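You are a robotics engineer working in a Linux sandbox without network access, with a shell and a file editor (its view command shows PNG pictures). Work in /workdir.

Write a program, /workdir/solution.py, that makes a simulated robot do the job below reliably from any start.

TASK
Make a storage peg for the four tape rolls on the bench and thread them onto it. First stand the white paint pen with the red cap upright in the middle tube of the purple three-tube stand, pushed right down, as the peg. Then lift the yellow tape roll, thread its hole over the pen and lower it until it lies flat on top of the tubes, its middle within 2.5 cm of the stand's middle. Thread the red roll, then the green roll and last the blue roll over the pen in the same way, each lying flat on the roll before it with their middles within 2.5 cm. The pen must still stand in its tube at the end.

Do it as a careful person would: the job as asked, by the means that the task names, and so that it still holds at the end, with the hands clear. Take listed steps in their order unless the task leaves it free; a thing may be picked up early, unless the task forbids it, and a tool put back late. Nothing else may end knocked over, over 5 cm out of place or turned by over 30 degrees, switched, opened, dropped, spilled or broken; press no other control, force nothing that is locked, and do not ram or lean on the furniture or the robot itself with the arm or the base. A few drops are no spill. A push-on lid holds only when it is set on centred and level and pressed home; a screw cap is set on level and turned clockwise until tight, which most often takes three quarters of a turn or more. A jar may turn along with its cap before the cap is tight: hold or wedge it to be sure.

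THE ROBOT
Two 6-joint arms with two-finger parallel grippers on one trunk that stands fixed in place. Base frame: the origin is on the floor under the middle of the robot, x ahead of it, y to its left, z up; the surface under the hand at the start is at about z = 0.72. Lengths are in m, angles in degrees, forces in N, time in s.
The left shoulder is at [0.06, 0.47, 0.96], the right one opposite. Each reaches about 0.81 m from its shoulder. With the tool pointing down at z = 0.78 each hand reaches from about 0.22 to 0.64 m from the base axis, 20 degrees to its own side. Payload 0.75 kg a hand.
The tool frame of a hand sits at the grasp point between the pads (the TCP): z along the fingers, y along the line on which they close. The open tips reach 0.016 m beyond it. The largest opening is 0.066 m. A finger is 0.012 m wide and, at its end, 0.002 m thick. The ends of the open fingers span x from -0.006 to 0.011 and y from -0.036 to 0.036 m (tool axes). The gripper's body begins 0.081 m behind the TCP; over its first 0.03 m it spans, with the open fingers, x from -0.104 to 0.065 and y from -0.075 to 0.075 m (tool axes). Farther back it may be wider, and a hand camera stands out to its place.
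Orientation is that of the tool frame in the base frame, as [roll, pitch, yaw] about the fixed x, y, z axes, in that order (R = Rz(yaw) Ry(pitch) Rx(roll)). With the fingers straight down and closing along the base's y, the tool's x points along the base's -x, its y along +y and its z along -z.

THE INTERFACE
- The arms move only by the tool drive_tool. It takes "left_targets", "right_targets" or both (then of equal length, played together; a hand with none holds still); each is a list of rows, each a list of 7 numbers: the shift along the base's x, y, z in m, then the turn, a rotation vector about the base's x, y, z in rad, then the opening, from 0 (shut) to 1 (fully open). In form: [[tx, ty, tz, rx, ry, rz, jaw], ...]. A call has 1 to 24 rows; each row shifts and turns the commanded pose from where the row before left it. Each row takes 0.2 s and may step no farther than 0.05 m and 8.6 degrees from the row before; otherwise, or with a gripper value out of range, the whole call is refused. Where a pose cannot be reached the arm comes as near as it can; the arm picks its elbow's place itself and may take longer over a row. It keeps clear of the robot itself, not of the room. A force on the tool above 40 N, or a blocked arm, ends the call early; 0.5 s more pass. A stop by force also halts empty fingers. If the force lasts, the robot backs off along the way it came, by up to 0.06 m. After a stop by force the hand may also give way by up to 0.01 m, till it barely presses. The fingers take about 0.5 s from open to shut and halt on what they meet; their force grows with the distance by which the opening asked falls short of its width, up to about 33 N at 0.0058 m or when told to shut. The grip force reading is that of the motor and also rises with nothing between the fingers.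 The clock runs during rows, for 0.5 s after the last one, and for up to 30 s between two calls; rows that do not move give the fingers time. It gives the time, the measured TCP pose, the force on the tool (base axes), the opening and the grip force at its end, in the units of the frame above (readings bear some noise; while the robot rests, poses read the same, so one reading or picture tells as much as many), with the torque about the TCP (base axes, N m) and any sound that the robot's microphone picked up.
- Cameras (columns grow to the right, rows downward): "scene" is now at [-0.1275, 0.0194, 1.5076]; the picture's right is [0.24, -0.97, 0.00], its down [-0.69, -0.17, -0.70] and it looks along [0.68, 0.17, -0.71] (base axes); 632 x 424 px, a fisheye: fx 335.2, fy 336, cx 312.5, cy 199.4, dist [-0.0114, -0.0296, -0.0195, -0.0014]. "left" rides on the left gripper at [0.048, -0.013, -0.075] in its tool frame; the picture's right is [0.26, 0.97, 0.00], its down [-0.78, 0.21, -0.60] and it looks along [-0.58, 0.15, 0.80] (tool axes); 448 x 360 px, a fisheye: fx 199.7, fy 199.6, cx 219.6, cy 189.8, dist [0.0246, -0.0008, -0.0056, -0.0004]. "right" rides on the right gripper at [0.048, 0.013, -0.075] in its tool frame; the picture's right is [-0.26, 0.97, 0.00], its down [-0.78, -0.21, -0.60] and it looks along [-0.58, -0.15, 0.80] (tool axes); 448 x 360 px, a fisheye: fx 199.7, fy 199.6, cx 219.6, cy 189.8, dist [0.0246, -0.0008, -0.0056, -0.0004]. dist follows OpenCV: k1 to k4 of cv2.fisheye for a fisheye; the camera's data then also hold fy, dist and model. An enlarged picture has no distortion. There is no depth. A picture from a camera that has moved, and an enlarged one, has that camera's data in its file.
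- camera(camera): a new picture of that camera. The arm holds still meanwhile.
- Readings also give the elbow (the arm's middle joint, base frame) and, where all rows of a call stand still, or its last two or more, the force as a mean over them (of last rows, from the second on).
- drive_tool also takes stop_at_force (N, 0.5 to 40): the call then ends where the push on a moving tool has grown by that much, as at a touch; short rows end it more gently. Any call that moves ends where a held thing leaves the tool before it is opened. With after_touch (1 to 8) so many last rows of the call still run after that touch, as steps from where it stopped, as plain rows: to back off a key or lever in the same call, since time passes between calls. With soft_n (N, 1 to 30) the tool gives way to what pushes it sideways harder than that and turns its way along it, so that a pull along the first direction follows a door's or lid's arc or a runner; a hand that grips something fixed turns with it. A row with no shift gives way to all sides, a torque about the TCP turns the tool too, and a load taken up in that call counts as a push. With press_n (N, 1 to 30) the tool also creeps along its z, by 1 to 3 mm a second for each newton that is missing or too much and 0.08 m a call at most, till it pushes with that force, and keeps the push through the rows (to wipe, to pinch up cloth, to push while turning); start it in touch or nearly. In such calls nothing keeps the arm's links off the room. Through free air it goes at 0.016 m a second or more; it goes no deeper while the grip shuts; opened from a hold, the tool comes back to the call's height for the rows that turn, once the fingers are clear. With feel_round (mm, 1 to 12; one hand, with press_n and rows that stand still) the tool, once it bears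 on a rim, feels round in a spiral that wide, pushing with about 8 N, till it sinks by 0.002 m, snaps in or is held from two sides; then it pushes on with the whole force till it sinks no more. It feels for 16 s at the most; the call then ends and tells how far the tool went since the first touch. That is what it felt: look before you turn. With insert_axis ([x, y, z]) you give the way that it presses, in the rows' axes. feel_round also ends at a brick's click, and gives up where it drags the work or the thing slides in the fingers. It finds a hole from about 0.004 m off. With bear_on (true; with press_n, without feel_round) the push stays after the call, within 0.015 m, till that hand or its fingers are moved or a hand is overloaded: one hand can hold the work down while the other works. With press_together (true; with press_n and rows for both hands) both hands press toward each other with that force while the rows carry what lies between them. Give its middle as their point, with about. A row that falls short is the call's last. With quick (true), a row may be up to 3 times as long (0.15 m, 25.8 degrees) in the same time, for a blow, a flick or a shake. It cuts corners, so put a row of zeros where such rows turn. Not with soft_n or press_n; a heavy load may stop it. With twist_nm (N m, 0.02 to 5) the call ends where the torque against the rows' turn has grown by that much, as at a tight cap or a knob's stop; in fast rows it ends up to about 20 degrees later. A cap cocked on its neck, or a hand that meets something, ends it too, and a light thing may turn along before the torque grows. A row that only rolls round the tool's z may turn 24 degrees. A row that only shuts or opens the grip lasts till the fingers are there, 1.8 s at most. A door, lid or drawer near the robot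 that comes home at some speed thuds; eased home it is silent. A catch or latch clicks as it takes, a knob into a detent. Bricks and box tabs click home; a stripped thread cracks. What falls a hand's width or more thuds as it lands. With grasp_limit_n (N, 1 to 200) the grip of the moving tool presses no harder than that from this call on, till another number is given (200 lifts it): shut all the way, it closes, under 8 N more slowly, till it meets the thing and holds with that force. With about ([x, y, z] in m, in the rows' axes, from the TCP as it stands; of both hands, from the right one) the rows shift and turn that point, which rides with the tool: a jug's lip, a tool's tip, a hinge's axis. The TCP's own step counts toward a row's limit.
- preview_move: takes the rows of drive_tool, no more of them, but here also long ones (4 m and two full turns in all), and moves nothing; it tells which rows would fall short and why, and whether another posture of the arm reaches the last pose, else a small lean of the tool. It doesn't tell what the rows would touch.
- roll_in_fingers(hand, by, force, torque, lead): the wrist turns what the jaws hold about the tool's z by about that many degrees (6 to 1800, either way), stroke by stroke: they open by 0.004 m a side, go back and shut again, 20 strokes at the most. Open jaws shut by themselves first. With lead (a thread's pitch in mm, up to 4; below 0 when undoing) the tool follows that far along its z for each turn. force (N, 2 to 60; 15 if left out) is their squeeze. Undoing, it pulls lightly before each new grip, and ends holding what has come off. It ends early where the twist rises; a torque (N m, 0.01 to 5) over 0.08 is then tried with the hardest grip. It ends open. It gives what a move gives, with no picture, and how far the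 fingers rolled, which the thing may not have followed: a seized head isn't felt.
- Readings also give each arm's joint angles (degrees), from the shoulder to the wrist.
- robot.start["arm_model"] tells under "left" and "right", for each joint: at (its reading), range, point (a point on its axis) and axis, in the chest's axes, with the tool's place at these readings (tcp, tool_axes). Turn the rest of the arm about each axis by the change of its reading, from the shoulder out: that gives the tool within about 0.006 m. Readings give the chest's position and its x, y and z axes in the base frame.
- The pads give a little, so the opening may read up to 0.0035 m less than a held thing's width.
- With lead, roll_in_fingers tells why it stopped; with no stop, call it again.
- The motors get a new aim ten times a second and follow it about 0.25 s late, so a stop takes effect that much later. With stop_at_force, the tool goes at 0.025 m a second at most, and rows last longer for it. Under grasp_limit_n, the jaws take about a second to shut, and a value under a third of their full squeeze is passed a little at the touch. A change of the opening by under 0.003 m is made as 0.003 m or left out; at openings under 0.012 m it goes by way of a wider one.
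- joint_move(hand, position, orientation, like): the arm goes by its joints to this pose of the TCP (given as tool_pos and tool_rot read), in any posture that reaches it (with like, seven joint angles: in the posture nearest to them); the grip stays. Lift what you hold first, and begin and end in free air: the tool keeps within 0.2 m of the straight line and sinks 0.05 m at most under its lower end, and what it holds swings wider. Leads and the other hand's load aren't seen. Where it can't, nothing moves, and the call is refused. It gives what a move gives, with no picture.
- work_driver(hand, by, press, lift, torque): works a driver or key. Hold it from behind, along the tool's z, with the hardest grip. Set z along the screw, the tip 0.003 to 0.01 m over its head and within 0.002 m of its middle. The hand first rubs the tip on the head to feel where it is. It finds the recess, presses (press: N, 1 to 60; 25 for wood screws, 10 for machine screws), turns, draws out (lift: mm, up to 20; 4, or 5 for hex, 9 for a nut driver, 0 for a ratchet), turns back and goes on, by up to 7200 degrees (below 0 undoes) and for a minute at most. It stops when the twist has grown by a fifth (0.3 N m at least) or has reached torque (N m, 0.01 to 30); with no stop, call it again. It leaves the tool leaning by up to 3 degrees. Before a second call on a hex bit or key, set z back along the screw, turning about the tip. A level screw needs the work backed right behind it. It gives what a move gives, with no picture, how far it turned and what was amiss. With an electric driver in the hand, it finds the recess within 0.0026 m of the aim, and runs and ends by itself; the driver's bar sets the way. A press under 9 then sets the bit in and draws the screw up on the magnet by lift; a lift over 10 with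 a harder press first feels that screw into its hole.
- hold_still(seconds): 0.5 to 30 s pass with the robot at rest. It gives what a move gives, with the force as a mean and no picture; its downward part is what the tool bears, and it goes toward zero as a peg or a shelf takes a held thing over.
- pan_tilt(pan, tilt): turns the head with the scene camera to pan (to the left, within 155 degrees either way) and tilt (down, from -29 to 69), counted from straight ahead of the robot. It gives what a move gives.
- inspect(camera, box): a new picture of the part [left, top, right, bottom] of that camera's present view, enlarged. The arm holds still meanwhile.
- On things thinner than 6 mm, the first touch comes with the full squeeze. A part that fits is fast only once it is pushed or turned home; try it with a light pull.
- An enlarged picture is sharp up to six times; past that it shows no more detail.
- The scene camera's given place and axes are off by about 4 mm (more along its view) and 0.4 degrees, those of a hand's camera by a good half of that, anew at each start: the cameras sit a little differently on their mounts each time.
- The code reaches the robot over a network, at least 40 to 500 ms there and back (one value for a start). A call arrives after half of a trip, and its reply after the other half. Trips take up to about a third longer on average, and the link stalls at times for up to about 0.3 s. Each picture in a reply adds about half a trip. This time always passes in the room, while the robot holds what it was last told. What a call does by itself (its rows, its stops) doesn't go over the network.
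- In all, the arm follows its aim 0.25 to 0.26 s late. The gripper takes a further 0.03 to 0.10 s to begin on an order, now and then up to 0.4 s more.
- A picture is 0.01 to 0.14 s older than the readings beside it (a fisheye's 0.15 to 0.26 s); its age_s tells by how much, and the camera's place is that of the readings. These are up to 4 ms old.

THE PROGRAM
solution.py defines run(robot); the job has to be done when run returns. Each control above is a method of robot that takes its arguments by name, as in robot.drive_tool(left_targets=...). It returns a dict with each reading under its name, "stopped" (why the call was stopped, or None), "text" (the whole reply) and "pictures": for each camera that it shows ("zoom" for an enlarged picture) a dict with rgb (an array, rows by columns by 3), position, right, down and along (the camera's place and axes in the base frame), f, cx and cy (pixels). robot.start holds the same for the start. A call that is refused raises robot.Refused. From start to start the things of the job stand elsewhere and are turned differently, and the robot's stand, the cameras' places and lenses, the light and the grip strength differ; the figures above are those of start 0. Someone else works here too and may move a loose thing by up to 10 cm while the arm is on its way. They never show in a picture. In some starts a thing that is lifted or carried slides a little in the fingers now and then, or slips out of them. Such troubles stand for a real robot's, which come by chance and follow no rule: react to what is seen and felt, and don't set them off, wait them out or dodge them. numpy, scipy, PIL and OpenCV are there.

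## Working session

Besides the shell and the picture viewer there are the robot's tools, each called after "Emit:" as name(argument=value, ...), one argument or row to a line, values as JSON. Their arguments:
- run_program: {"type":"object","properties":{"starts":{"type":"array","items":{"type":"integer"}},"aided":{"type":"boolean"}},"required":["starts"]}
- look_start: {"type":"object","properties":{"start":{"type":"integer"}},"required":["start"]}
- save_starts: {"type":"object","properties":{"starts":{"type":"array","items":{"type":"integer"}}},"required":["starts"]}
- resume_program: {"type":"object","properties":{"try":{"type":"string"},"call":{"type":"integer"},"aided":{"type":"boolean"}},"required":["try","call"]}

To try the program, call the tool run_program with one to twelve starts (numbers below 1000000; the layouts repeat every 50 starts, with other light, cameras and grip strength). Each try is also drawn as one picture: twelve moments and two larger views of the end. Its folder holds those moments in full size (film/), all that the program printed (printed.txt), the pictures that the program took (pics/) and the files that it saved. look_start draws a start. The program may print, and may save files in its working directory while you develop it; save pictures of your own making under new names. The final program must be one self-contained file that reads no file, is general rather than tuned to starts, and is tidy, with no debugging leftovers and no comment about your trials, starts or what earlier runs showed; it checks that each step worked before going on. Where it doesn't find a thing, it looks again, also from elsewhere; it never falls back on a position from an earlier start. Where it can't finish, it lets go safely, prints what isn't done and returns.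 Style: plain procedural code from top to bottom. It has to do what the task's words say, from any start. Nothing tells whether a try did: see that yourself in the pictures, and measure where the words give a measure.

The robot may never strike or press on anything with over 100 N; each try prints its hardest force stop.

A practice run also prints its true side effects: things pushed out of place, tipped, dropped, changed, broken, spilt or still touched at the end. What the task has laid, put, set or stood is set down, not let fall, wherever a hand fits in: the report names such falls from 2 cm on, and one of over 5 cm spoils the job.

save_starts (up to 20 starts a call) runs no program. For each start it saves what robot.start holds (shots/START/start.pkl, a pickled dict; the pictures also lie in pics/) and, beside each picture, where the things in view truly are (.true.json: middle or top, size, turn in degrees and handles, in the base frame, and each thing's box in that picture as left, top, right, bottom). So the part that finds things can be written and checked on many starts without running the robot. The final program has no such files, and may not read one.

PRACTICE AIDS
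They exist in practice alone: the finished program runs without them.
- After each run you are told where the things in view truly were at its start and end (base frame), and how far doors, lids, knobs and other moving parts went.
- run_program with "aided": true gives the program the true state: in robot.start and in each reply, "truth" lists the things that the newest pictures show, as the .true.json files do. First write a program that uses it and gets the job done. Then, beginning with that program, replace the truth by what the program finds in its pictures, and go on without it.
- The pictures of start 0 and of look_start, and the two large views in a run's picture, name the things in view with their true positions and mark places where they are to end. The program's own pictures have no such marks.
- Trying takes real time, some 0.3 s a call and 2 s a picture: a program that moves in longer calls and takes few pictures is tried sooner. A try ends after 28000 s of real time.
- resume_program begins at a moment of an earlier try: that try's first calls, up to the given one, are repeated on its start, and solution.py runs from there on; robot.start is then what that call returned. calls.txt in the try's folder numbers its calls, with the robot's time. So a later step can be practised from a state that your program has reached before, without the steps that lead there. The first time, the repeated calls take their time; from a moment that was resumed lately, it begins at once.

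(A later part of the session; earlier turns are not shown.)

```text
The pen stands in the middle tube with the four rolls round it.
............................................................................................................................................................................................................................................................................................................
............................................................................................................................................................................................................................................................................................................
............................................................................................................................................................................................................................................................................................................
............................................................................................................................................................................................................................................................................................................
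............................................................................................................................................................................................................................................................................................................
EVENTS ['pen', 'yellow', 'red', 'green', 'blue'] [] real 732 cpu 12

start 132: the program ran to its end; ended at 236 s after 195 calls; force stops 0; side effects: none; picture: runs/042_start132/film.png
truly, at the start (base frame, m): paint pen middle [0.309, 0.03, 0.728], turned -90.0 degrees; paint pen stand middle well top [0.46, -0.001, 0.728], turned 90.0 degrees; tape roll middle [0.347, 0.217, 0.73], turned 69.0 degrees; assembly bench top [0.66, 0.0, 0.72], turned 0.0 degrees; tape roll middle [0.32, -0.142, 0.73], turned -93.0 degrees; tape roll middle [0.482, 0.319, 0.73], turned -84.0 degrees; masking tape middle [0.462, -0.176, 0.726], turned -179.0 degrees; paint pen stand middle [0.46, -0.001, 0.744], turned 90.0 degrees; ball bearing middle [0.555, -0.135, 0.723], turned -92.0 degrees; idler wheel middle [0.562, -0.05, 0.729], turned -88.0 degrees; paint pen cap middle [0.255, 0.03, 0.728], turned -90.0 degrees; ball bearing middle [0.595, -0.15, 0.723], turned -88.0 degrees; badge back middle [0.562, -0.25, 0.723], turned -88.0 degrees; printed mount middle [0.56, 0.165, 0.729], turned -88.0 degrees; ball bearing middle [0.63, -0.13, 0.723], turned -95.0 degrees; idler wheel middle [0.63, -0.03, 0.729], turned -95.0 degrees
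truly, at the end (base frame, m): paint pen middle [0.46, -0.003, 0.789], turned 5.0 degrees; paint pen stand middle well top [0.46, -0.001, 0.728], turned 90.0 degrees; tape roll middle [0.467, 0.001, 0.778], turned 68.0 degrees; assembly bench top [0.66, 0.0, 0.72], turned 0.0 degrees; tape roll middle [0.466, -0.008, 0.798], turned -108.0 degrees; tape roll middle [0.458, -0.003, 0.818], turned -92.0 degrees; masking tape middle [0.456, -0.003, 0.834], turned -176.0 degrees; game turret middle [0.49, 0.65, 0.748], turned -95.0 degrees; game turret middle [0.43, 0.71, 0.748], turned -88.0 degrees; printed vase middle [0.602, 0.53, 0.765], turned 0.0 degrees; printed vase middle [0.601, 0.421, 0.765], turned 20.0 degrees; brass eyelet middle [0.55, -0.515, 0.722], turned -88.0 degrees; sponge middle [0.39, -0.73, 0.736]; leather key tag middle [0.58, -0.43, 0.722], turned -88.0 degrees; badge front middle [0.562, -0.335, 0.723], turned -88.0 degrees; paint pen middle [0.49, -0.711, 0.728], turned 0.0 degrees
truly, parts that move: insert press power switch turns from 0 (shut) to 24 (open) degrees: -0 at the start, -0 to -0 on the way, -0 at the end; insert press ram slides from 0 (shut) to 58 (open) mm: -0 at the start, -0 to -0 on the way, -0 at the end
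175
   #191 t229.6 r n8 p[0.4917, -0.026, 0.8915] q[38, 39, 0, 74, 42, 40, -64] F[-2.1, 0.2, -8.9] w0.0175
<bring True
   #192 t233.2 r n15 p[0.3342, -0.4744, 1.0058] q[-3, -22, 0, 124, 2, 67, -19] F[12.0, 0.1, 2.6] w0.0175
>check ['blue', 'left'] call 192
 [193] locate stand sup 0.99 [465.   -8.6 724.4] ax[-0.7  0.2 57.3] d[ 0.2 -0.  -0.2 -0.  -0.  -0. ]
 [194] locate stand sup 0.97 [463.5  -7.9 717.8] ax[-1.8 -0.5 57.3] d[-0.4  0.1  0.2 -0.   0.  -0. ]
   #195 t236.3 l n10 p[0.3318, 0.4788, 0.9857] q[-4, -20, 0, 126, 4, 66, -22] F[11.9, 0.0, 1.5] w0.066
MEASURE [193, 194] blue sup 0.97 off [-3.6 -2.4 -0. ] ax [0.  0.1] dguess [-3.6 -2.4 -0. ] tilt 0 ERR [ 0.4 -0.4 -0. ]
MEASURE [193, 194] cap sup 0.99 off [-0.1 -1.8 -0.7] ax [-1.1  0.1] dguess [ 2.  -0.6  0.3] TRUE [ 0. -2. 61.] tilt 0 ERR [-2.2  0.4 53.3]
<check [np.True_, True]
<put_in_place None
The pen stands in the middle tube with the four rolls round it.
............................................................................................................................................................................................................................................................................................................
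............................................................................................................................................................................................................................................................................................................
............................................................................................................................................................................................................................................................................................................
............................................................................................................................................................................................................................................................................................................
............................................................................................................................................................................................................................................................................................................
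EVENTS ['pen', 'yellow', 'red', 'green', 'blue'] [] real 771 cpu 12

start 133: the program ran to its end; ended at 267 s after 217 calls; force stops 0; side effects: none; picture: runs/042_start133/film.png
truly, at the start (base frame, m): paint pen middle [0.309, 0.08, 0.728], turned -90.0 degrees; paint pen stand middle well top [0.441, 0.135, 0.728], turned 90.0 degrees; tape roll middle [0.343, 0.241, 0.73], turned 95.0 degrees; assembly bench top [0.66, 0.05, 0.72], turned 0.0 degrees; tape roll middle [0.333, -0.067, 0.73], turned 7.0 degrees; tape roll middle [0.396, 0.441, 0.73], turned -3.0 degrees; masking tape middle [0.45, -0.15, 0.726], turned 0.0 degrees; paint pen cap middle [0.255, 0.08, 0.728], turned -90.0 degrees; paint pot cap middle [0.625, 0.325, 0.772], turned -92.0 degrees; printed vase middle [0.601, 0.471, 0.765], turned 20.0 degrees; paint pen stand middle [0.441, 0.135, 0.744], turned 90.0 degrees; paint pot middle [0.625, 0.325, 0.747], turned -92.0 degrees; printed mount middle [0.56, 0.215, 0.729], turned -88.0 degrees; paint pot cap middle [0.68, 0.35, 0.772], turned -95.0 degrees; paint pot cap middle [0.675, 0.295, 0.772], turned -88.0 degrees; ball bearing middle [0.555, -0.085, 0.723], turned -92.0 degrees
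truly, at the end (base frame, m): paint pen middle [0.441, 0.133, 0.789], turned 3.0 degrees; paint pen stand middle well top [0.441, 0.135, 0.728], turned 90.0 degrees; tape roll middle [0.445, 0.135, 0.778], turned 106.0 degrees; assembly bench top [0.66, 0.05, 0.72], turned 0.0 degrees; tape roll middle [0.444, 0.138, 0.798], turned -49.0 degrees; tape roll middle [0.441, 0.134, 0.818], turned 0.0 degrees; masking tape middle [0.444, 0.132, 0.834], turned 34.0 degrees; sponge middle [0.39, -0.68, 0.736]; printed vase middle [0.601, 0.471, 0.765], turned 20.0 degrees; paint pen middle [0.49, -0.661, 0.728], turned 0.0 degrees; game turret middle [0.49, 0.7, 0.748], turned -95.0 degrees; printed vase middle [0.602, 0.58, 0.765], turned 0.0 degrees; test cube middle [0.58, -0.57, 0.73], turned -88.0 degrees; game turret middle [0.43, 0.76, 0.748], turned -88.0 degrees; paint pen cap middle [0.441, 0.133, 0.843], turned 3.0 degrees; leather key tag middle [0.58, -0.38, 0.722], turned -88.0 degrees
truly, parts that move: insert press power switch turns from 0 (shut) to 24 (open) degrees: -0 at the start, -0 to -0 on the way, -0 at the end; insert press ram slides from 0 (shut) to 58 (open) mm: -0 at the start, -0 to -0 on the way, -0 at the end; bench scale tare button slides from 0 (shut) to 3 (open) mm: -0 at the start, -0 to -0 on the way, -0 at the end
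.0896, 0.8984] q[57, 50, 0, 51, -18, 40, 27] F[16.7, 25.8, -5.0] w0.0167
<bring True
   #214 t264.3 r n21 p[0.3322, -0.4756, 0.9994] q[-5, -22, 0, 124, 5, 67, -21] F[12.2, 0.7, 1.8] w0.0167
>check ['blue', 'left'] call 214
 [215] locate stand sup 0.98 [444.2 123.7 724.7] ax[-0.5  0.4 57.3] d[-0.3 -0.2  0.3 -0.  -0.  -0.1]
 [216] locate stand sup 0.98 [443.5 128.9 718.9] ax[ 0.2  0.2 57.3] d[ 0.3  0.1  0.  -0.   0.1  0.1]
   #217 t267.4 l n11 p[0.3291, 0.4764, 0.9802] q[-4, -21, 0, 127, 4, 65, -21] F[12.8, 0.2, 1.3] w0.0656
MEASURE [215, 216] blue sup 0.98 off [ 2.6 -2.5  0.3] ax [0.1 0.6] dguess [ 2.6 -2.5  0.3] tilt 0 ERR [-0.4  0.5  0.3]
MEASURE [215, 216] cap sup 0.98 off [ 1.2 -1.5 -0.5] ax [-1.3  0.3] dguess [2.  0.2 0.4] TRUE [  0.  -2. 115.] tilt 0 ERR [-1.4  1.1 -0.6]
<check [np.True_, True]
<put_in_place None
The pen stands in the middle tube with the four rolls round it.
............................................................................................................................................................................................................................................................................................................
............................................................................................................................................................................................................................................................................................................
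............................................................................................................................................................................................................................................................................................................
............................................................................................................................................................................................................................................................................................................
............................................................................................................................................................................................................................................................................................................
EVENTS ['pen', 'yellow', 'red', 'green', 'blue'] ['rej-red#100', 'pick_up(red)#100'] real 857 cpu 13

start 135: the program ran to its end; ended at 303 s after 195 calls; force stops 0; side effects: none; picture: runs/042_start135/film.png
truly, at the start (base frame, m): paint pen middle [0.309, 0.03, 0.728], turned -90.0 degrees; paint pen stand middle well top [0.429, 0.01, 0.728], turned 90.0 degrees; tape roll middle [0.365, 0.273, 0.73], turned 2.0 degrees; assembly bench top [0.66, 0.0, 0.72], turned 0.0 degrees; tape roll middle [0.316, -0.154, 0.73], turned 8.0 degrees; tape roll middle [0.445, 0.409, 0.73], turned 144.0 degrees; masking tape middle [0.45, -0.2, 0.726], turned 0.0 degrees; paint pen stand middle [0.429, 0.01, 0.744], turned 90.0 degrees; printed mount middle [0.56, 0.165, 0.729], turned -88.0 degrees; paint pen cap middle [0.255, 0.03, 0.728], turned -90.0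 degrees; paint pot cap middle [0.625, 0.275, 0.772], turned -92.0 degrees; printed mount middle [0.62, 0.17, 0.729], turned -95.0 degrees; paint pot middle [0.625, 0.275, 0.747], turned -92.0 degrees; paint pot cap middle [0.675, 0.245, 0.772], turned -88.0 degrees; ball bearing middle [0.555, -0.135, 0.723], turned -92.0 degrees; idler wheel middle [0.562, -0.05, 0.729], turned -88.0 degrees
truly, at the end (base frame, m): paint pen middle [0.428, 0.008, 0.789], turned 3.0 degrees; paint pen stand middle well top [0.429, 0.01, 0.728], turned 90.0 degrees; tape roll middle [0.433, 0.01, 0.778], turned -118.0 degrees; assembly bench top [0.66, 0.0, 0.72], turned 0.0 degrees; tape roll middle [0.432, 0.005, 0.798], turned 4.0 degrees; tape roll middle [0.431, 0.009, 0.818], turned 137.0 degrees; masking tape middle [0.427, 0.01, 0.834], turned 100.0 degrees; game turret middle [0.49, 0.65, 0.748], turned -95.0 degrees; game turret middle [0.43, 0.71, 0.748], turned -88.0 degrees; printed vase middle [0.602, 0.53, 0.765], turned 0.0 degrees; printed vase middle [0.601, 0.421, 0.765], turned 20.0 degrees; sponge middle [0.39, -0.73, 0.736]; leather key tag middle [0.58, -0.43, 0.722], turned -88.0 degrees; paint pen middle [0.49, -0.711, 0.728], turned 0.0 degrees; badge front middle [0.562, -0.335, 0.723], turned -88.0 degrees; test cube middle [0.58, -0.62, 0.73], turned -88.0 degrees
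truly, parts that move: insert press power switch turns from 0 (shut) to 24 (open) degrees: -0 at the start, -0 to -0 on the way, -0 at the end
   #191 t295.0 r n8 p[0.4621, -0.0133, 0.8998] q[41, 34, 0, 82, 47, 33, -74] F[14.3, 12.8, -6.9] w0.0174
<bring True
   #192 t298.8 r n15 p[0.3324, -0.4772, 0.9972] q[-4, -22, 0, 125, 3, 67, -21] F[12.7, -1.0, 1.4] w0.0174
>check ['blue', 'left'] call 192
 [193] locate stand sup 0.99 [431.2   3.6 721.2] ax[-0.4  0.2 57.3] d[-0.   0.   0.1 -0.  -0.   0. ]
 [194] locate stand sup 0.99 [439.8  -3.2 728.7] ax[-0.2  2.  57.3] d[-0.1 -0.  -0.4  0.1 -0.  -0. ]
   #195 t303.0 l n12 p[0.3279, 0.4805, 0.9849] q[-5, -21, 0, 127, 4, 65, -22] F[12.6, -0.4, 2.0] w0.066
MEASURE [193, 194] blue sup 0.97 off [-2.1 -0.1 -0. ] ax [0.5 0.1] dguess [-2.1 -0.1 -0. ] tilt 0 ERR [-0.1 -0.1 -0. ]
MEASURE [193, 194] cap sup 0.98 off [-0.6 -1.5 -0.7] ax [-0.8 -0.1] dguess [ 0.5  0.3 -0.5] TRUE [-1. -2. 61.] tilt 0 ERR [-1.2  0.4 53.3]
<check [np.True_, True]
<put_in_place None
The pen stands in the middle tube with the four rolls round it.
............................................................................................................................................................................................................................................................................................................
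............................................................................................................................................................................................................................................................................................................
............................................................................................................................................................................................................................................................................................................
............................................................................................................................................................................................................................................................................................................
............................................................................................................................................................................................................................................................................................................
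EVENTS ['pen', 'yellow', 'red', 'green', 'blue'] [] real 878 cpu 11

start 137: the program ran to its end; ended at 435 s after 344 calls; force stops 0; side effects: none; picture: runs/042_start137/film.png
truly, at the start (base frame, m): paint pen middle [0.359, 0.03, 0.728], turned -90.0 degrees; paint pen stand middle well top [0.498, -0.011, 0.728], turned 90.0 degrees; tape roll middle [0.396, 0.223, 0.73], turned -160.0 degrees; assembly bench top [0.71, 0.0, 0.72], turned 0.0 degrees; tape roll middle [0.362, -0.137, 0.73], turned 175.0 degrees; tape roll middle [0.509, 0.406, 0.73], turned -162.0 degrees; masking tape middle [0.508, -0.264, 0.726], turned 180.0 degrees; paint pen stand middle [0.498, -0.011, 0.744], turned 90.0 degrees; paint pen cap middle [0.305, 0.03, 0.728], turned -90.0 degrees; ball bearing middle [0.605, -0.135, 0.723], turned -92.0 degrees; badge back middle [0.612, -0.25, 0.723], turned -88.0 degrees; idler wheel middle [0.612, -0.05, 0.729], turned -88.0 degrees; printed mount middle [0.61, 0.165, 0.729], turned -88.0 degrees; ball bearing middle [0.645, -0.15, 0.723], turned -88.0 degrees; badge front middle [0.612, -0.335, 0.723], turned -88.0 degrees; paint pot cap middle [0.675, 0.275, 0.772], turned -92.0 degrees
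truly, at the end (base frame, m): paint pen middle [0.495, -0.009, 0.789], turned 11.0 degrees; paint pen stand middle well top [0.497, -0.01, 0.728], turned 90.0 degrees; tape roll middle [0.501, -0.008, 0.778], turned 75.0 degrees; assembly bench top [0.71, 0.0, 0.72], turned 0.0 degrees; tape roll middle [0.497, -0.012, 0.798], turned -106.0 degrees; tape roll middle [0.497, -0.007, 0.818], turned 169.0 degrees; masking tape middle [0.493, -0.009, 0.834], turned 177.0 degrees; game turret middle [0.54, 0.65, 0.748], turned -95.0 degrees; game turret middle [0.48, 0.71, 0.748], turned -88.0 degrees; sponge middle [0.44, -0.73, 0.736]; brass eyelet middle [0.6, -0.515, 0.722], turned -88.0 degrees; printed vase middle [0.652, 0.53, 0.765], turned 0.0 degrees; printed vase middle [0.651, 0.421, 0.765], turned 20.0 degrees; brass eyelet middle [0.625, -0.495, 0.722], turned -95.0 degrees; leather key tag middle [0.63, -0.43, 0.722], turned -88.0 degrees; paint pen middle [0.54, -0.711, 0.728], turned 0.0 degrees
truly, parts that move: insert press power switch turns from 0 (shut) to 24 (open) degrees: -0 at the start, -0 to -0 on the way, -0 at the end; arbor press ram slides from 0 (shut) to 50 (open) mm: -0 at the start, -0 to -0 on the way, -0 at the end
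 t427.8 r n8 p[0.5172, -0.0356, 0.8925] q[38, 38, 0, 76, 35, 32, -52] F[3.3, 4.0, -8.1] w0.0175
<bring True
   #341 t431.6 r n15 p[0.3344, -0.4767, 1.0021] q[-4, -22, 0, 124, 3, 67, -20] F[12.8, 0.0, 1.5] w0.0175
>check ['blue', 'left'] call 341
 [342] locate stand sup 0.95 [497.   -1.2 718. ] ax[-0.9 -0.2 57.3] d[ 0.  0.  0.  0. -0.  0.]
 [343] locate stand sup 0.97 [485.4  -4.3 709. ] ax[ 0.2 -2.3 57.3] d[ 0.1  0.1 -0.2  0.   0.1  0.1]
   #344 t435.1 l n10 p[0.3316, 0.4788, 0.9856] q[-4, -21, 0, 126, 3, 66, -21] F[12.2, 0.3, 0.3] w0.0658
MEASURE [342, 343] blue sup 0.88 off [-3.   0.7  0.2] ax [ 0.3 -0.2] dguess [-3.   0.7  0.2]
MEASURE [342, 343] cap sup 0.95 off [-3.3  1.6  0. ] ax [-0.5 -0.4] dguess [-0.6  0.1 -0.2]
<check [np.True_, True]
<put_in_place None
The pen stands in the middle tube with the four rolls round it.
............................................................................................................................................................................................................................................................................................................
............................................................................................................................................................................................................................................................................................................
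............................................................................................................................................................................................................................................................................................................
............................................................................................................................................................................................................................................................................................................
............................................................................................................................................................................................................................................................................................................
EVENTS ['pen', 'yellow', 'red', 'green', 'blue'] ['lower(pen)#91', 'lay_down(left)#101', 'bring(pen)#101', 'rej-pen#103', 'check(pen)#105'] real 1123 cpu 22

start 138: the program ran to its end; ended at 331 s after 242 calls; force stops 0; side effects: none; picture: runs/042_start138/film.png
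truly, at the start (base frame, m): paint pen middle [0.259, -0.02, 0.728], turned -90.0 degrees; paint pen stand middle well top [0.373, 0.014, 0.728], turned 90.0 degrees; tape roll middle [0.296, 0.189, 0.73], turned -68.0 degrees; assembly bench top [0.61, -0.05, 0.72], turned 0.0 degrees; tape roll middle [0.333, -0.192, 0.73], turned 179.0 degrees; tape roll middle [0.417, 0.34, 0.73], turned -127.0 degrees; masking tape middle [0.358, -0.309, 0.726], turned -175.0 degrees; paint pot cap middle [0.575, 0.225, 0.772], turned -92.0 degrees; printed mount middle [0.51, 0.115, 0.729], turned -88.0 degrees; paint pen stand middle [0.373, 0.014, 0.744], turned 90.0 degrees; paint pot middle [0.575, 0.225, 0.747], turned -92.0 degrees; brass insert middle [0.505, 0.045, 0.726], turned -92.0 degrees; ball bearing middle [0.505, -0.185, 0.723], turned -92.0 degrees; printed mount middle [0.57, 0.12, 0.729], turned -95.0 degrees; paint pot cap middle [0.625, 0.195, 0.772], turned -88.0 degrees; idler wheel middle [0.512, -0.1, 0.729], turned -88.0 degrees
truly, at the end (base frame, m): paint pen middle [0.374, 0.015, 0.789], turned 162.0 degrees; paint pen stand middle well top [0.373, 0.014, 0.728], turned 90.0 degrees; tape roll middle [0.378, 0.016, 0.778], turned -74.0 degrees; assembly bench top [0.61, -0.05, 0.72], turned 0.0 degrees; tape roll middle [0.378, 0.014, 0.798], turned 179.0 degrees; tape roll middle [0.375, 0.019, 0.818], turned -132.0 degrees; masking tape middle [0.374, 0.016, 0.834], turned -170.0 degrees; game turret middle [0.44, 0.6, 0.748], turned -95.0 degrees; game turret middle [0.38, 0.66, 0.748], turned -88.0 degrees; printed vase middle [0.552, 0.48, 0.765], turned 0.0 degrees; printed vase middle [0.551, 0.371, 0.765], turned 20.0 degrees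; leather key tag middle [0.53, -0.48, 0.722], turned -88.0 degrees; badge front middle [0.512, -0.385, 0.723], turned -88.0 degrees; toy rocket middle [0.53, 0.62, 0.757], turned -95.0 degrees; leather key tag middle [0.58, -0.475, 0.722], turned -95.0 degrees; badge back middle [0.512, -0.3, 0.723], turned -88.0 degrees
truly, parts that move: insert press power switch turns from 0 (shut) to 24 (open) degrees: -0 at the start, -0 to -0 on the way, -0 at the end; bench scale tare button slides from 0 (shut) to 3 (open) mm: -0 at the start, -0 to -0 on the way, -0 at the end; bench scale power switch turns from 0 (shut) to 24 (open) degrees: -0 at the start, -0 to -0 on the way, -0 at the end
#239 t326.6 r n15 p[0.3302, -0.4769, 0.9955] q[-4, -22, 0, 125, 3, 66, -20] F[12.3, -1.0, 3.6] w0.0174
>check ['blue', 'left'] call 239
 [240] locate stand sup 0.97 [368.7  10.3 721.4] ax[-0.7  0.3 57.3] d[ 0.  -0.1 -0.  -0.  -0.   0. ]
 [241] locate stand sup 0.97 [360.5  13.  715.3] ax[ 1.8 -0.6 57.3] d[ 0.3 -0.1  0.1 -0.1  0.  -0. ]
   #242 t330.5 l n13 p[0.3283, 0.4801, 0.9804] q[-5, -21, 0, 127, 4, 65, -22] F[13.0, 0.8, 1.3] w0.0659
MEASURE [240, 241] blue sup 0.88 off [ 1.9  1.6 -0.1] ax [0.4 0.3] dguess [ 1.9  1.6 -0.1] tilt 0 ERR [ 0.9 -0.4 -0.2]
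MEASURE [240, 241] cap sup 0.96 off [ 1.6  2.  -0.6] ax [-1.  0.] dguess [ 1.1  0.1 -0.6] TRUE [ 1.  1. 61.] tilt 0 ERR [-1.4  1.  53.4]
<check [np.True_, True]
<put_in_place None
The pen stands in the middle tube with the four rolls round it.
............................................................................................................................................................................................................................................................................................................
............................................................................................................................................................................................................................................................................................................
............................................................................................................................................................................................................................................................................................................
............................................................................................................................................................................................................................................................................................................
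............................................................................................................................................................................................................................................................................................................
EVENTS ['pen', 'yellow', 'red', 'green', 'blue'] ['rej-pen#9', 'rej-pen#10', 'rej-pen#11', 'lay_down(right)#35', 'shift_over(pen)#35', 'rej-green#167', 'pick_up(green)#167'] real 954 cpu 14

start 106: the program ran to its end; ended at 386 s after 247 calls; force stops 0; side effects: none; picture: runs/042_start106/film.png
truly, at the start (base frame, m): paint pen middle [0.259, -0.02, 0.728], turned -90.0 degrees; paint pen stand middle well top [0.4, -0.068, 0.728], turned 90.0 degrees; tape roll middle [0.279, 0.142, 0.73], turned 64.0 degrees; assembly bench top [0.61, -0.05, 0.72], turned 0.0 degrees; tape roll middle [0.268, -0.139, 0.73], turned -83.0 degrees; tape roll middle [0.454, 0.323, 0.73], turned -180.0 degrees; masking tape middle [0.401, -0.204, 0.726], turned 0.0 degrees; printed mount middle [0.51, 0.115, 0.729], turned -88.0 degrees; paint pot cap middle [0.575, 0.225, 0.772], turned -92.0 degrees; paint pot middle [0.575, 0.225, 0.747], turned -92.0 degrees; printed mount middle [0.57, 0.12, 0.729], turned -95.0 degrees; paint pot cap middle [0.625, 0.195, 0.772], turned -88.0 degrees; paint pot cap middle [0.63, 0.25, 0.772], turned -95.0 degrees; paint pen stand middle [0.4, -0.068, 0.744], turned 90.0 degrees; paint pot middle [0.625, 0.195, 0.747], turned -88.0 degrees; insert press power switch middle [0.62, 0.072, 0.752], turned to -0.0 degrees (shut 0.0, open 24.0)
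truly, at the end (base frame, m): paint pen middle [0.404, -0.066, 0.789], turned 168.0 degrees; paint pen stand middle well top [0.402, -0.066, 0.728], turned 90.0 degrees; tape roll middle [0.407, -0.067, 0.778], turned 66.0 degrees; assembly bench top [0.61, -0.05, 0.72], turned 0.0 degrees; tape roll middle [0.406, -0.069, 0.798], turned -87.0 degrees; tape roll middle [0.405, -0.066, 0.818], turned 154.0 degrees; masking tape middle [0.404, -0.064, 0.834], turned 104.0 degrees; game turret middle [0.44, 0.6, 0.748], turned -95.0 degrees; game turret middle [0.38, 0.66, 0.748], turned -88.0 degrees; printed vase middle [0.552, 0.48, 0.765], turned 0.0 degrees; printed vase middle [0.551, 0.371, 0.765], turned 20.0 degrees; leather key tag middle [0.53, -0.48, 0.722], turned -88.0 degrees; badge front middle [0.512, -0.385, 0.723], turned -88.0 degrees; toy rocket middle [0.53, 0.62, 0.757], turned -95.0 degrees; leather key tag middle [0.58, -0.475, 0.722], turned -95.0 degrees; badge back middle [0.512, -0.3, 0.723], turned -88.0 degrees
truly, parts that move: insert press power switch turns from 0 (shut) to 24 (open) degrees: -0 at the start, -0 to -0 on the way, -0 at the end; bench scale tare button slides from 0 (shut) to 3 (open) mm: -0 at the start, -0 to -0 on the way, -0 at the end; bench scale power switch turns from 0 (shut) to 24 (open) degrees: -0 at the start, -0 to -0 on the way, -0 at the end
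4, -21, 0, 125, 3, 66, -21] F[14.2, 0.0, 2.0] w0.0176
>check ['blue', 'left'] call 244
 [245] locate stand sup 0.97 [400.4 -65.6 718.8] ax[-0.5  0.1 57.3] d[ 0.1 -0.  -0.1  0.  -0.  -0. ]
 [246] locate stand sup 0.97 [388.2 -55.8 710.2] ax[-0.9 -2.3 57.2] d[-0.  -0.1  0.3 -0.  -0.   0. ]
   #247 t385.5 l n11 p[0.3335, 0.4792, 0.9823] q[-4, -20, 0, 126, 3, 65, -21] F[13.5, 1.5, 0.8] w0.0659
MEASURE [245, 246] blue sup 0.82 off [ 2.8  2.5 -0.3] ax [ 0.7 -0.2] dguess [ 2.8  2.5 -0.3] tilt 0 ERR [ 0.8  0.5 -0.4]
MEASURE [245, 246] cap sup 0.83 off [ 2.   0.7 -0. ] ax [-0.8  0.1] dguess [-0.   0.4  0. ] TRUE [ 2.  0. 61.] tilt 0 ERR [-1.5  0.8 53.9]
<check [np.True_, True]
<put_in_place None
The pen stands in the middle tube with the four rolls round it.
............................................................................................................................................................................................................................................................................................................
............................................................................................................................................................................................................................................................................................................
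............................................................................................................................................................................................................................................................................................................
............................................................................................................................................................................................................................................................................................................
............................................................................................................................................................................................................................................................................................................
EVENTS ['pen', 'yellow', 'red', 'green', 'blue'] ['rej-pen#9', 'rej-pen#10', 'rej-pen#11', 'lay_down(right)#36', 'shift_over(pen)#36', 'TEXT#101', 'STOP#101', 'bring(yellow)#101', 'rej-yellow#104', 'check(yellow)#106'] real 941 cpu 15

start 166: the program ran to its end; ended at 334 s after 265 calls; force stops 0; side effects: none; picture: runs/042_start166/film.png
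truly, at the start (base frame, m): paint pen middle [0.259, 0.03, 0.728], turned -90.0 degrees; paint pen stand middle well top [0.409, -0.039, 0.728], turned 90.0 degrees; tape roll middle [0.303, 0.244, 0.73], turned -91.0 degrees; assembly bench top [0.61, 0.0, 0.72], turned 0.0 degrees; tape roll middle [0.3, -0.15, 0.73], turned 0.0 degrees; tape roll middle [0.35, 0.369, 0.73], turned -148.0 degrees; masking tape middle [0.418, -0.207, 0.726], turned -91.0 degrees; paint pen stand middle [0.409, -0.039, 0.744], turned 90.0 degrees; ball bearing middle [0.505, -0.135, 0.723], turned -92.0 degrees; paint pen cap middle [0.205, 0.03, 0.728], turned -90.0 degrees; paint pot cap middle [0.575, 0.275, 0.772], turned -92.0 degrees; printed mount middle [0.51, 0.165, 0.729], turned -88.0 degrees; idler wheel middle [0.512, -0.05, 0.729], turned -88.0 degrees; badge back middle [0.512, -0.25, 0.723], turned -88.0 degrees; ball bearing middle [0.545, -0.15, 0.723], turned -88.0 degrees; paint pot middle [0.575, 0.275, 0.747], turned -92.0 degrees
truly, at the end (base frame, m): paint pen middle [0.403, -0.039, 0.79], turned 17.0 degrees; paint pen stand middle well top [0.409, -0.039, 0.728], turned 90.0 degrees; tape roll middle [0.414, -0.04, 0.778], turned -62.0 degrees; assembly bench top [0.61, 0.0, 0.72], turned 0.0 degrees; tape roll middle [0.415, -0.045, 0.798], turned -9.0 degrees; tape roll middle [0.404, -0.043, 0.818], turned -156.0 degrees; masking tape middle [0.406, -0.042, 0.834], turned 9.0 degrees; game turret middle [0.44, 0.65, 0.748], turned -95.0 degrees; printed vase middle [0.552, 0.53, 0.765], turned 0.0 degrees; printed vase middle [0.551, 0.421, 0.765], turned 20.0 degrees; game turret middle [0.38, 0.71, 0.748], turned -88.0 degrees; leather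 key tag middle [0.53, -0.43, 0.722], turned -88.0 degrees; badge front middle [0.512, -0.335, 0.723], turned -88.0 degrees; test cube middle [0.53, -0.62, 0.73], turned -88.0 degrees; sponge middle [0.34, -0.73, 0.736]; paint pen middle [0.44, -0.711, 0.728], turned 0.0 degrees
truly, parts that move: insert press power switch turns from 0 (shut) to 24 (open) degrees: -0 at the start, -0 to -0 on the way, -0 at the end
#262 t330.8 r n13 p[0.3333, -0.4777, 0.9949] q[-4, -22, 0, 125, 3, 66, -20] F[11.4, -1.2, 2.2] w0.0173
>check ['blue', 'left'] call 262
 [263] locate stand sup 0.98 [406.1 -40.4 720.4] ax[-0.3  0.1 57.3] d[ 0.1 -0.1 -0.2 -0.  -0.  -0. ]
 [264] locate stand sup 0.98 [406.3 -38.8 718.6] ax[ 0.  -0.3 57.3] d[-0.3  0.2  0.4 -0.  -0.   0.1]
   #265 t334.2 l n11 p[0.3267, 0.4839, 0.9843] q[-6, -21, 0, 127, 4, 66, -23] F[11.7, 0.0, 0.8] w0.0658
MEASURE [263, 264] blue sup 0.83 off [-2.  -3.4 -0.4] ax [ 0.9 -0. ] dguess [-2.  -3.4 -0.4] tilt 0 ERR [ 1.  -0.4 -0.4]
MEASURE [263, 264] cap sup 0.88 off [0.9 3.5 1.3] ax [-6.5 -3.5] dguess [-0.1  0.4 -0.1] TRUE [-6.  0. 62.] tilt 7 ERR [-6.  -3.5 53.4]
<check [np.True_, True]
<put_in_place None
The pen stands in the middle tube with the four rolls round it.
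............................................................................................................................................................................................................................................................................................................
............................................................................................................................................................................................................................................................................................................
............................................................................................................................................................................................................................................................................................................
............................................................................................................................................................................................................................................................................................................
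............................................................................................................................................................................................................................................................................................................
EVENTS ['pen', 'yellow', 'red', 'green', 'blue'] ['rej-pen#9', 'rej-pen#10', 'rej-pen#11', 'lay_down(left)#37', 'shift_over(pen)#37', 'rej-green#185', 'pick_up(green)#185'] real 980 cpu 16
```

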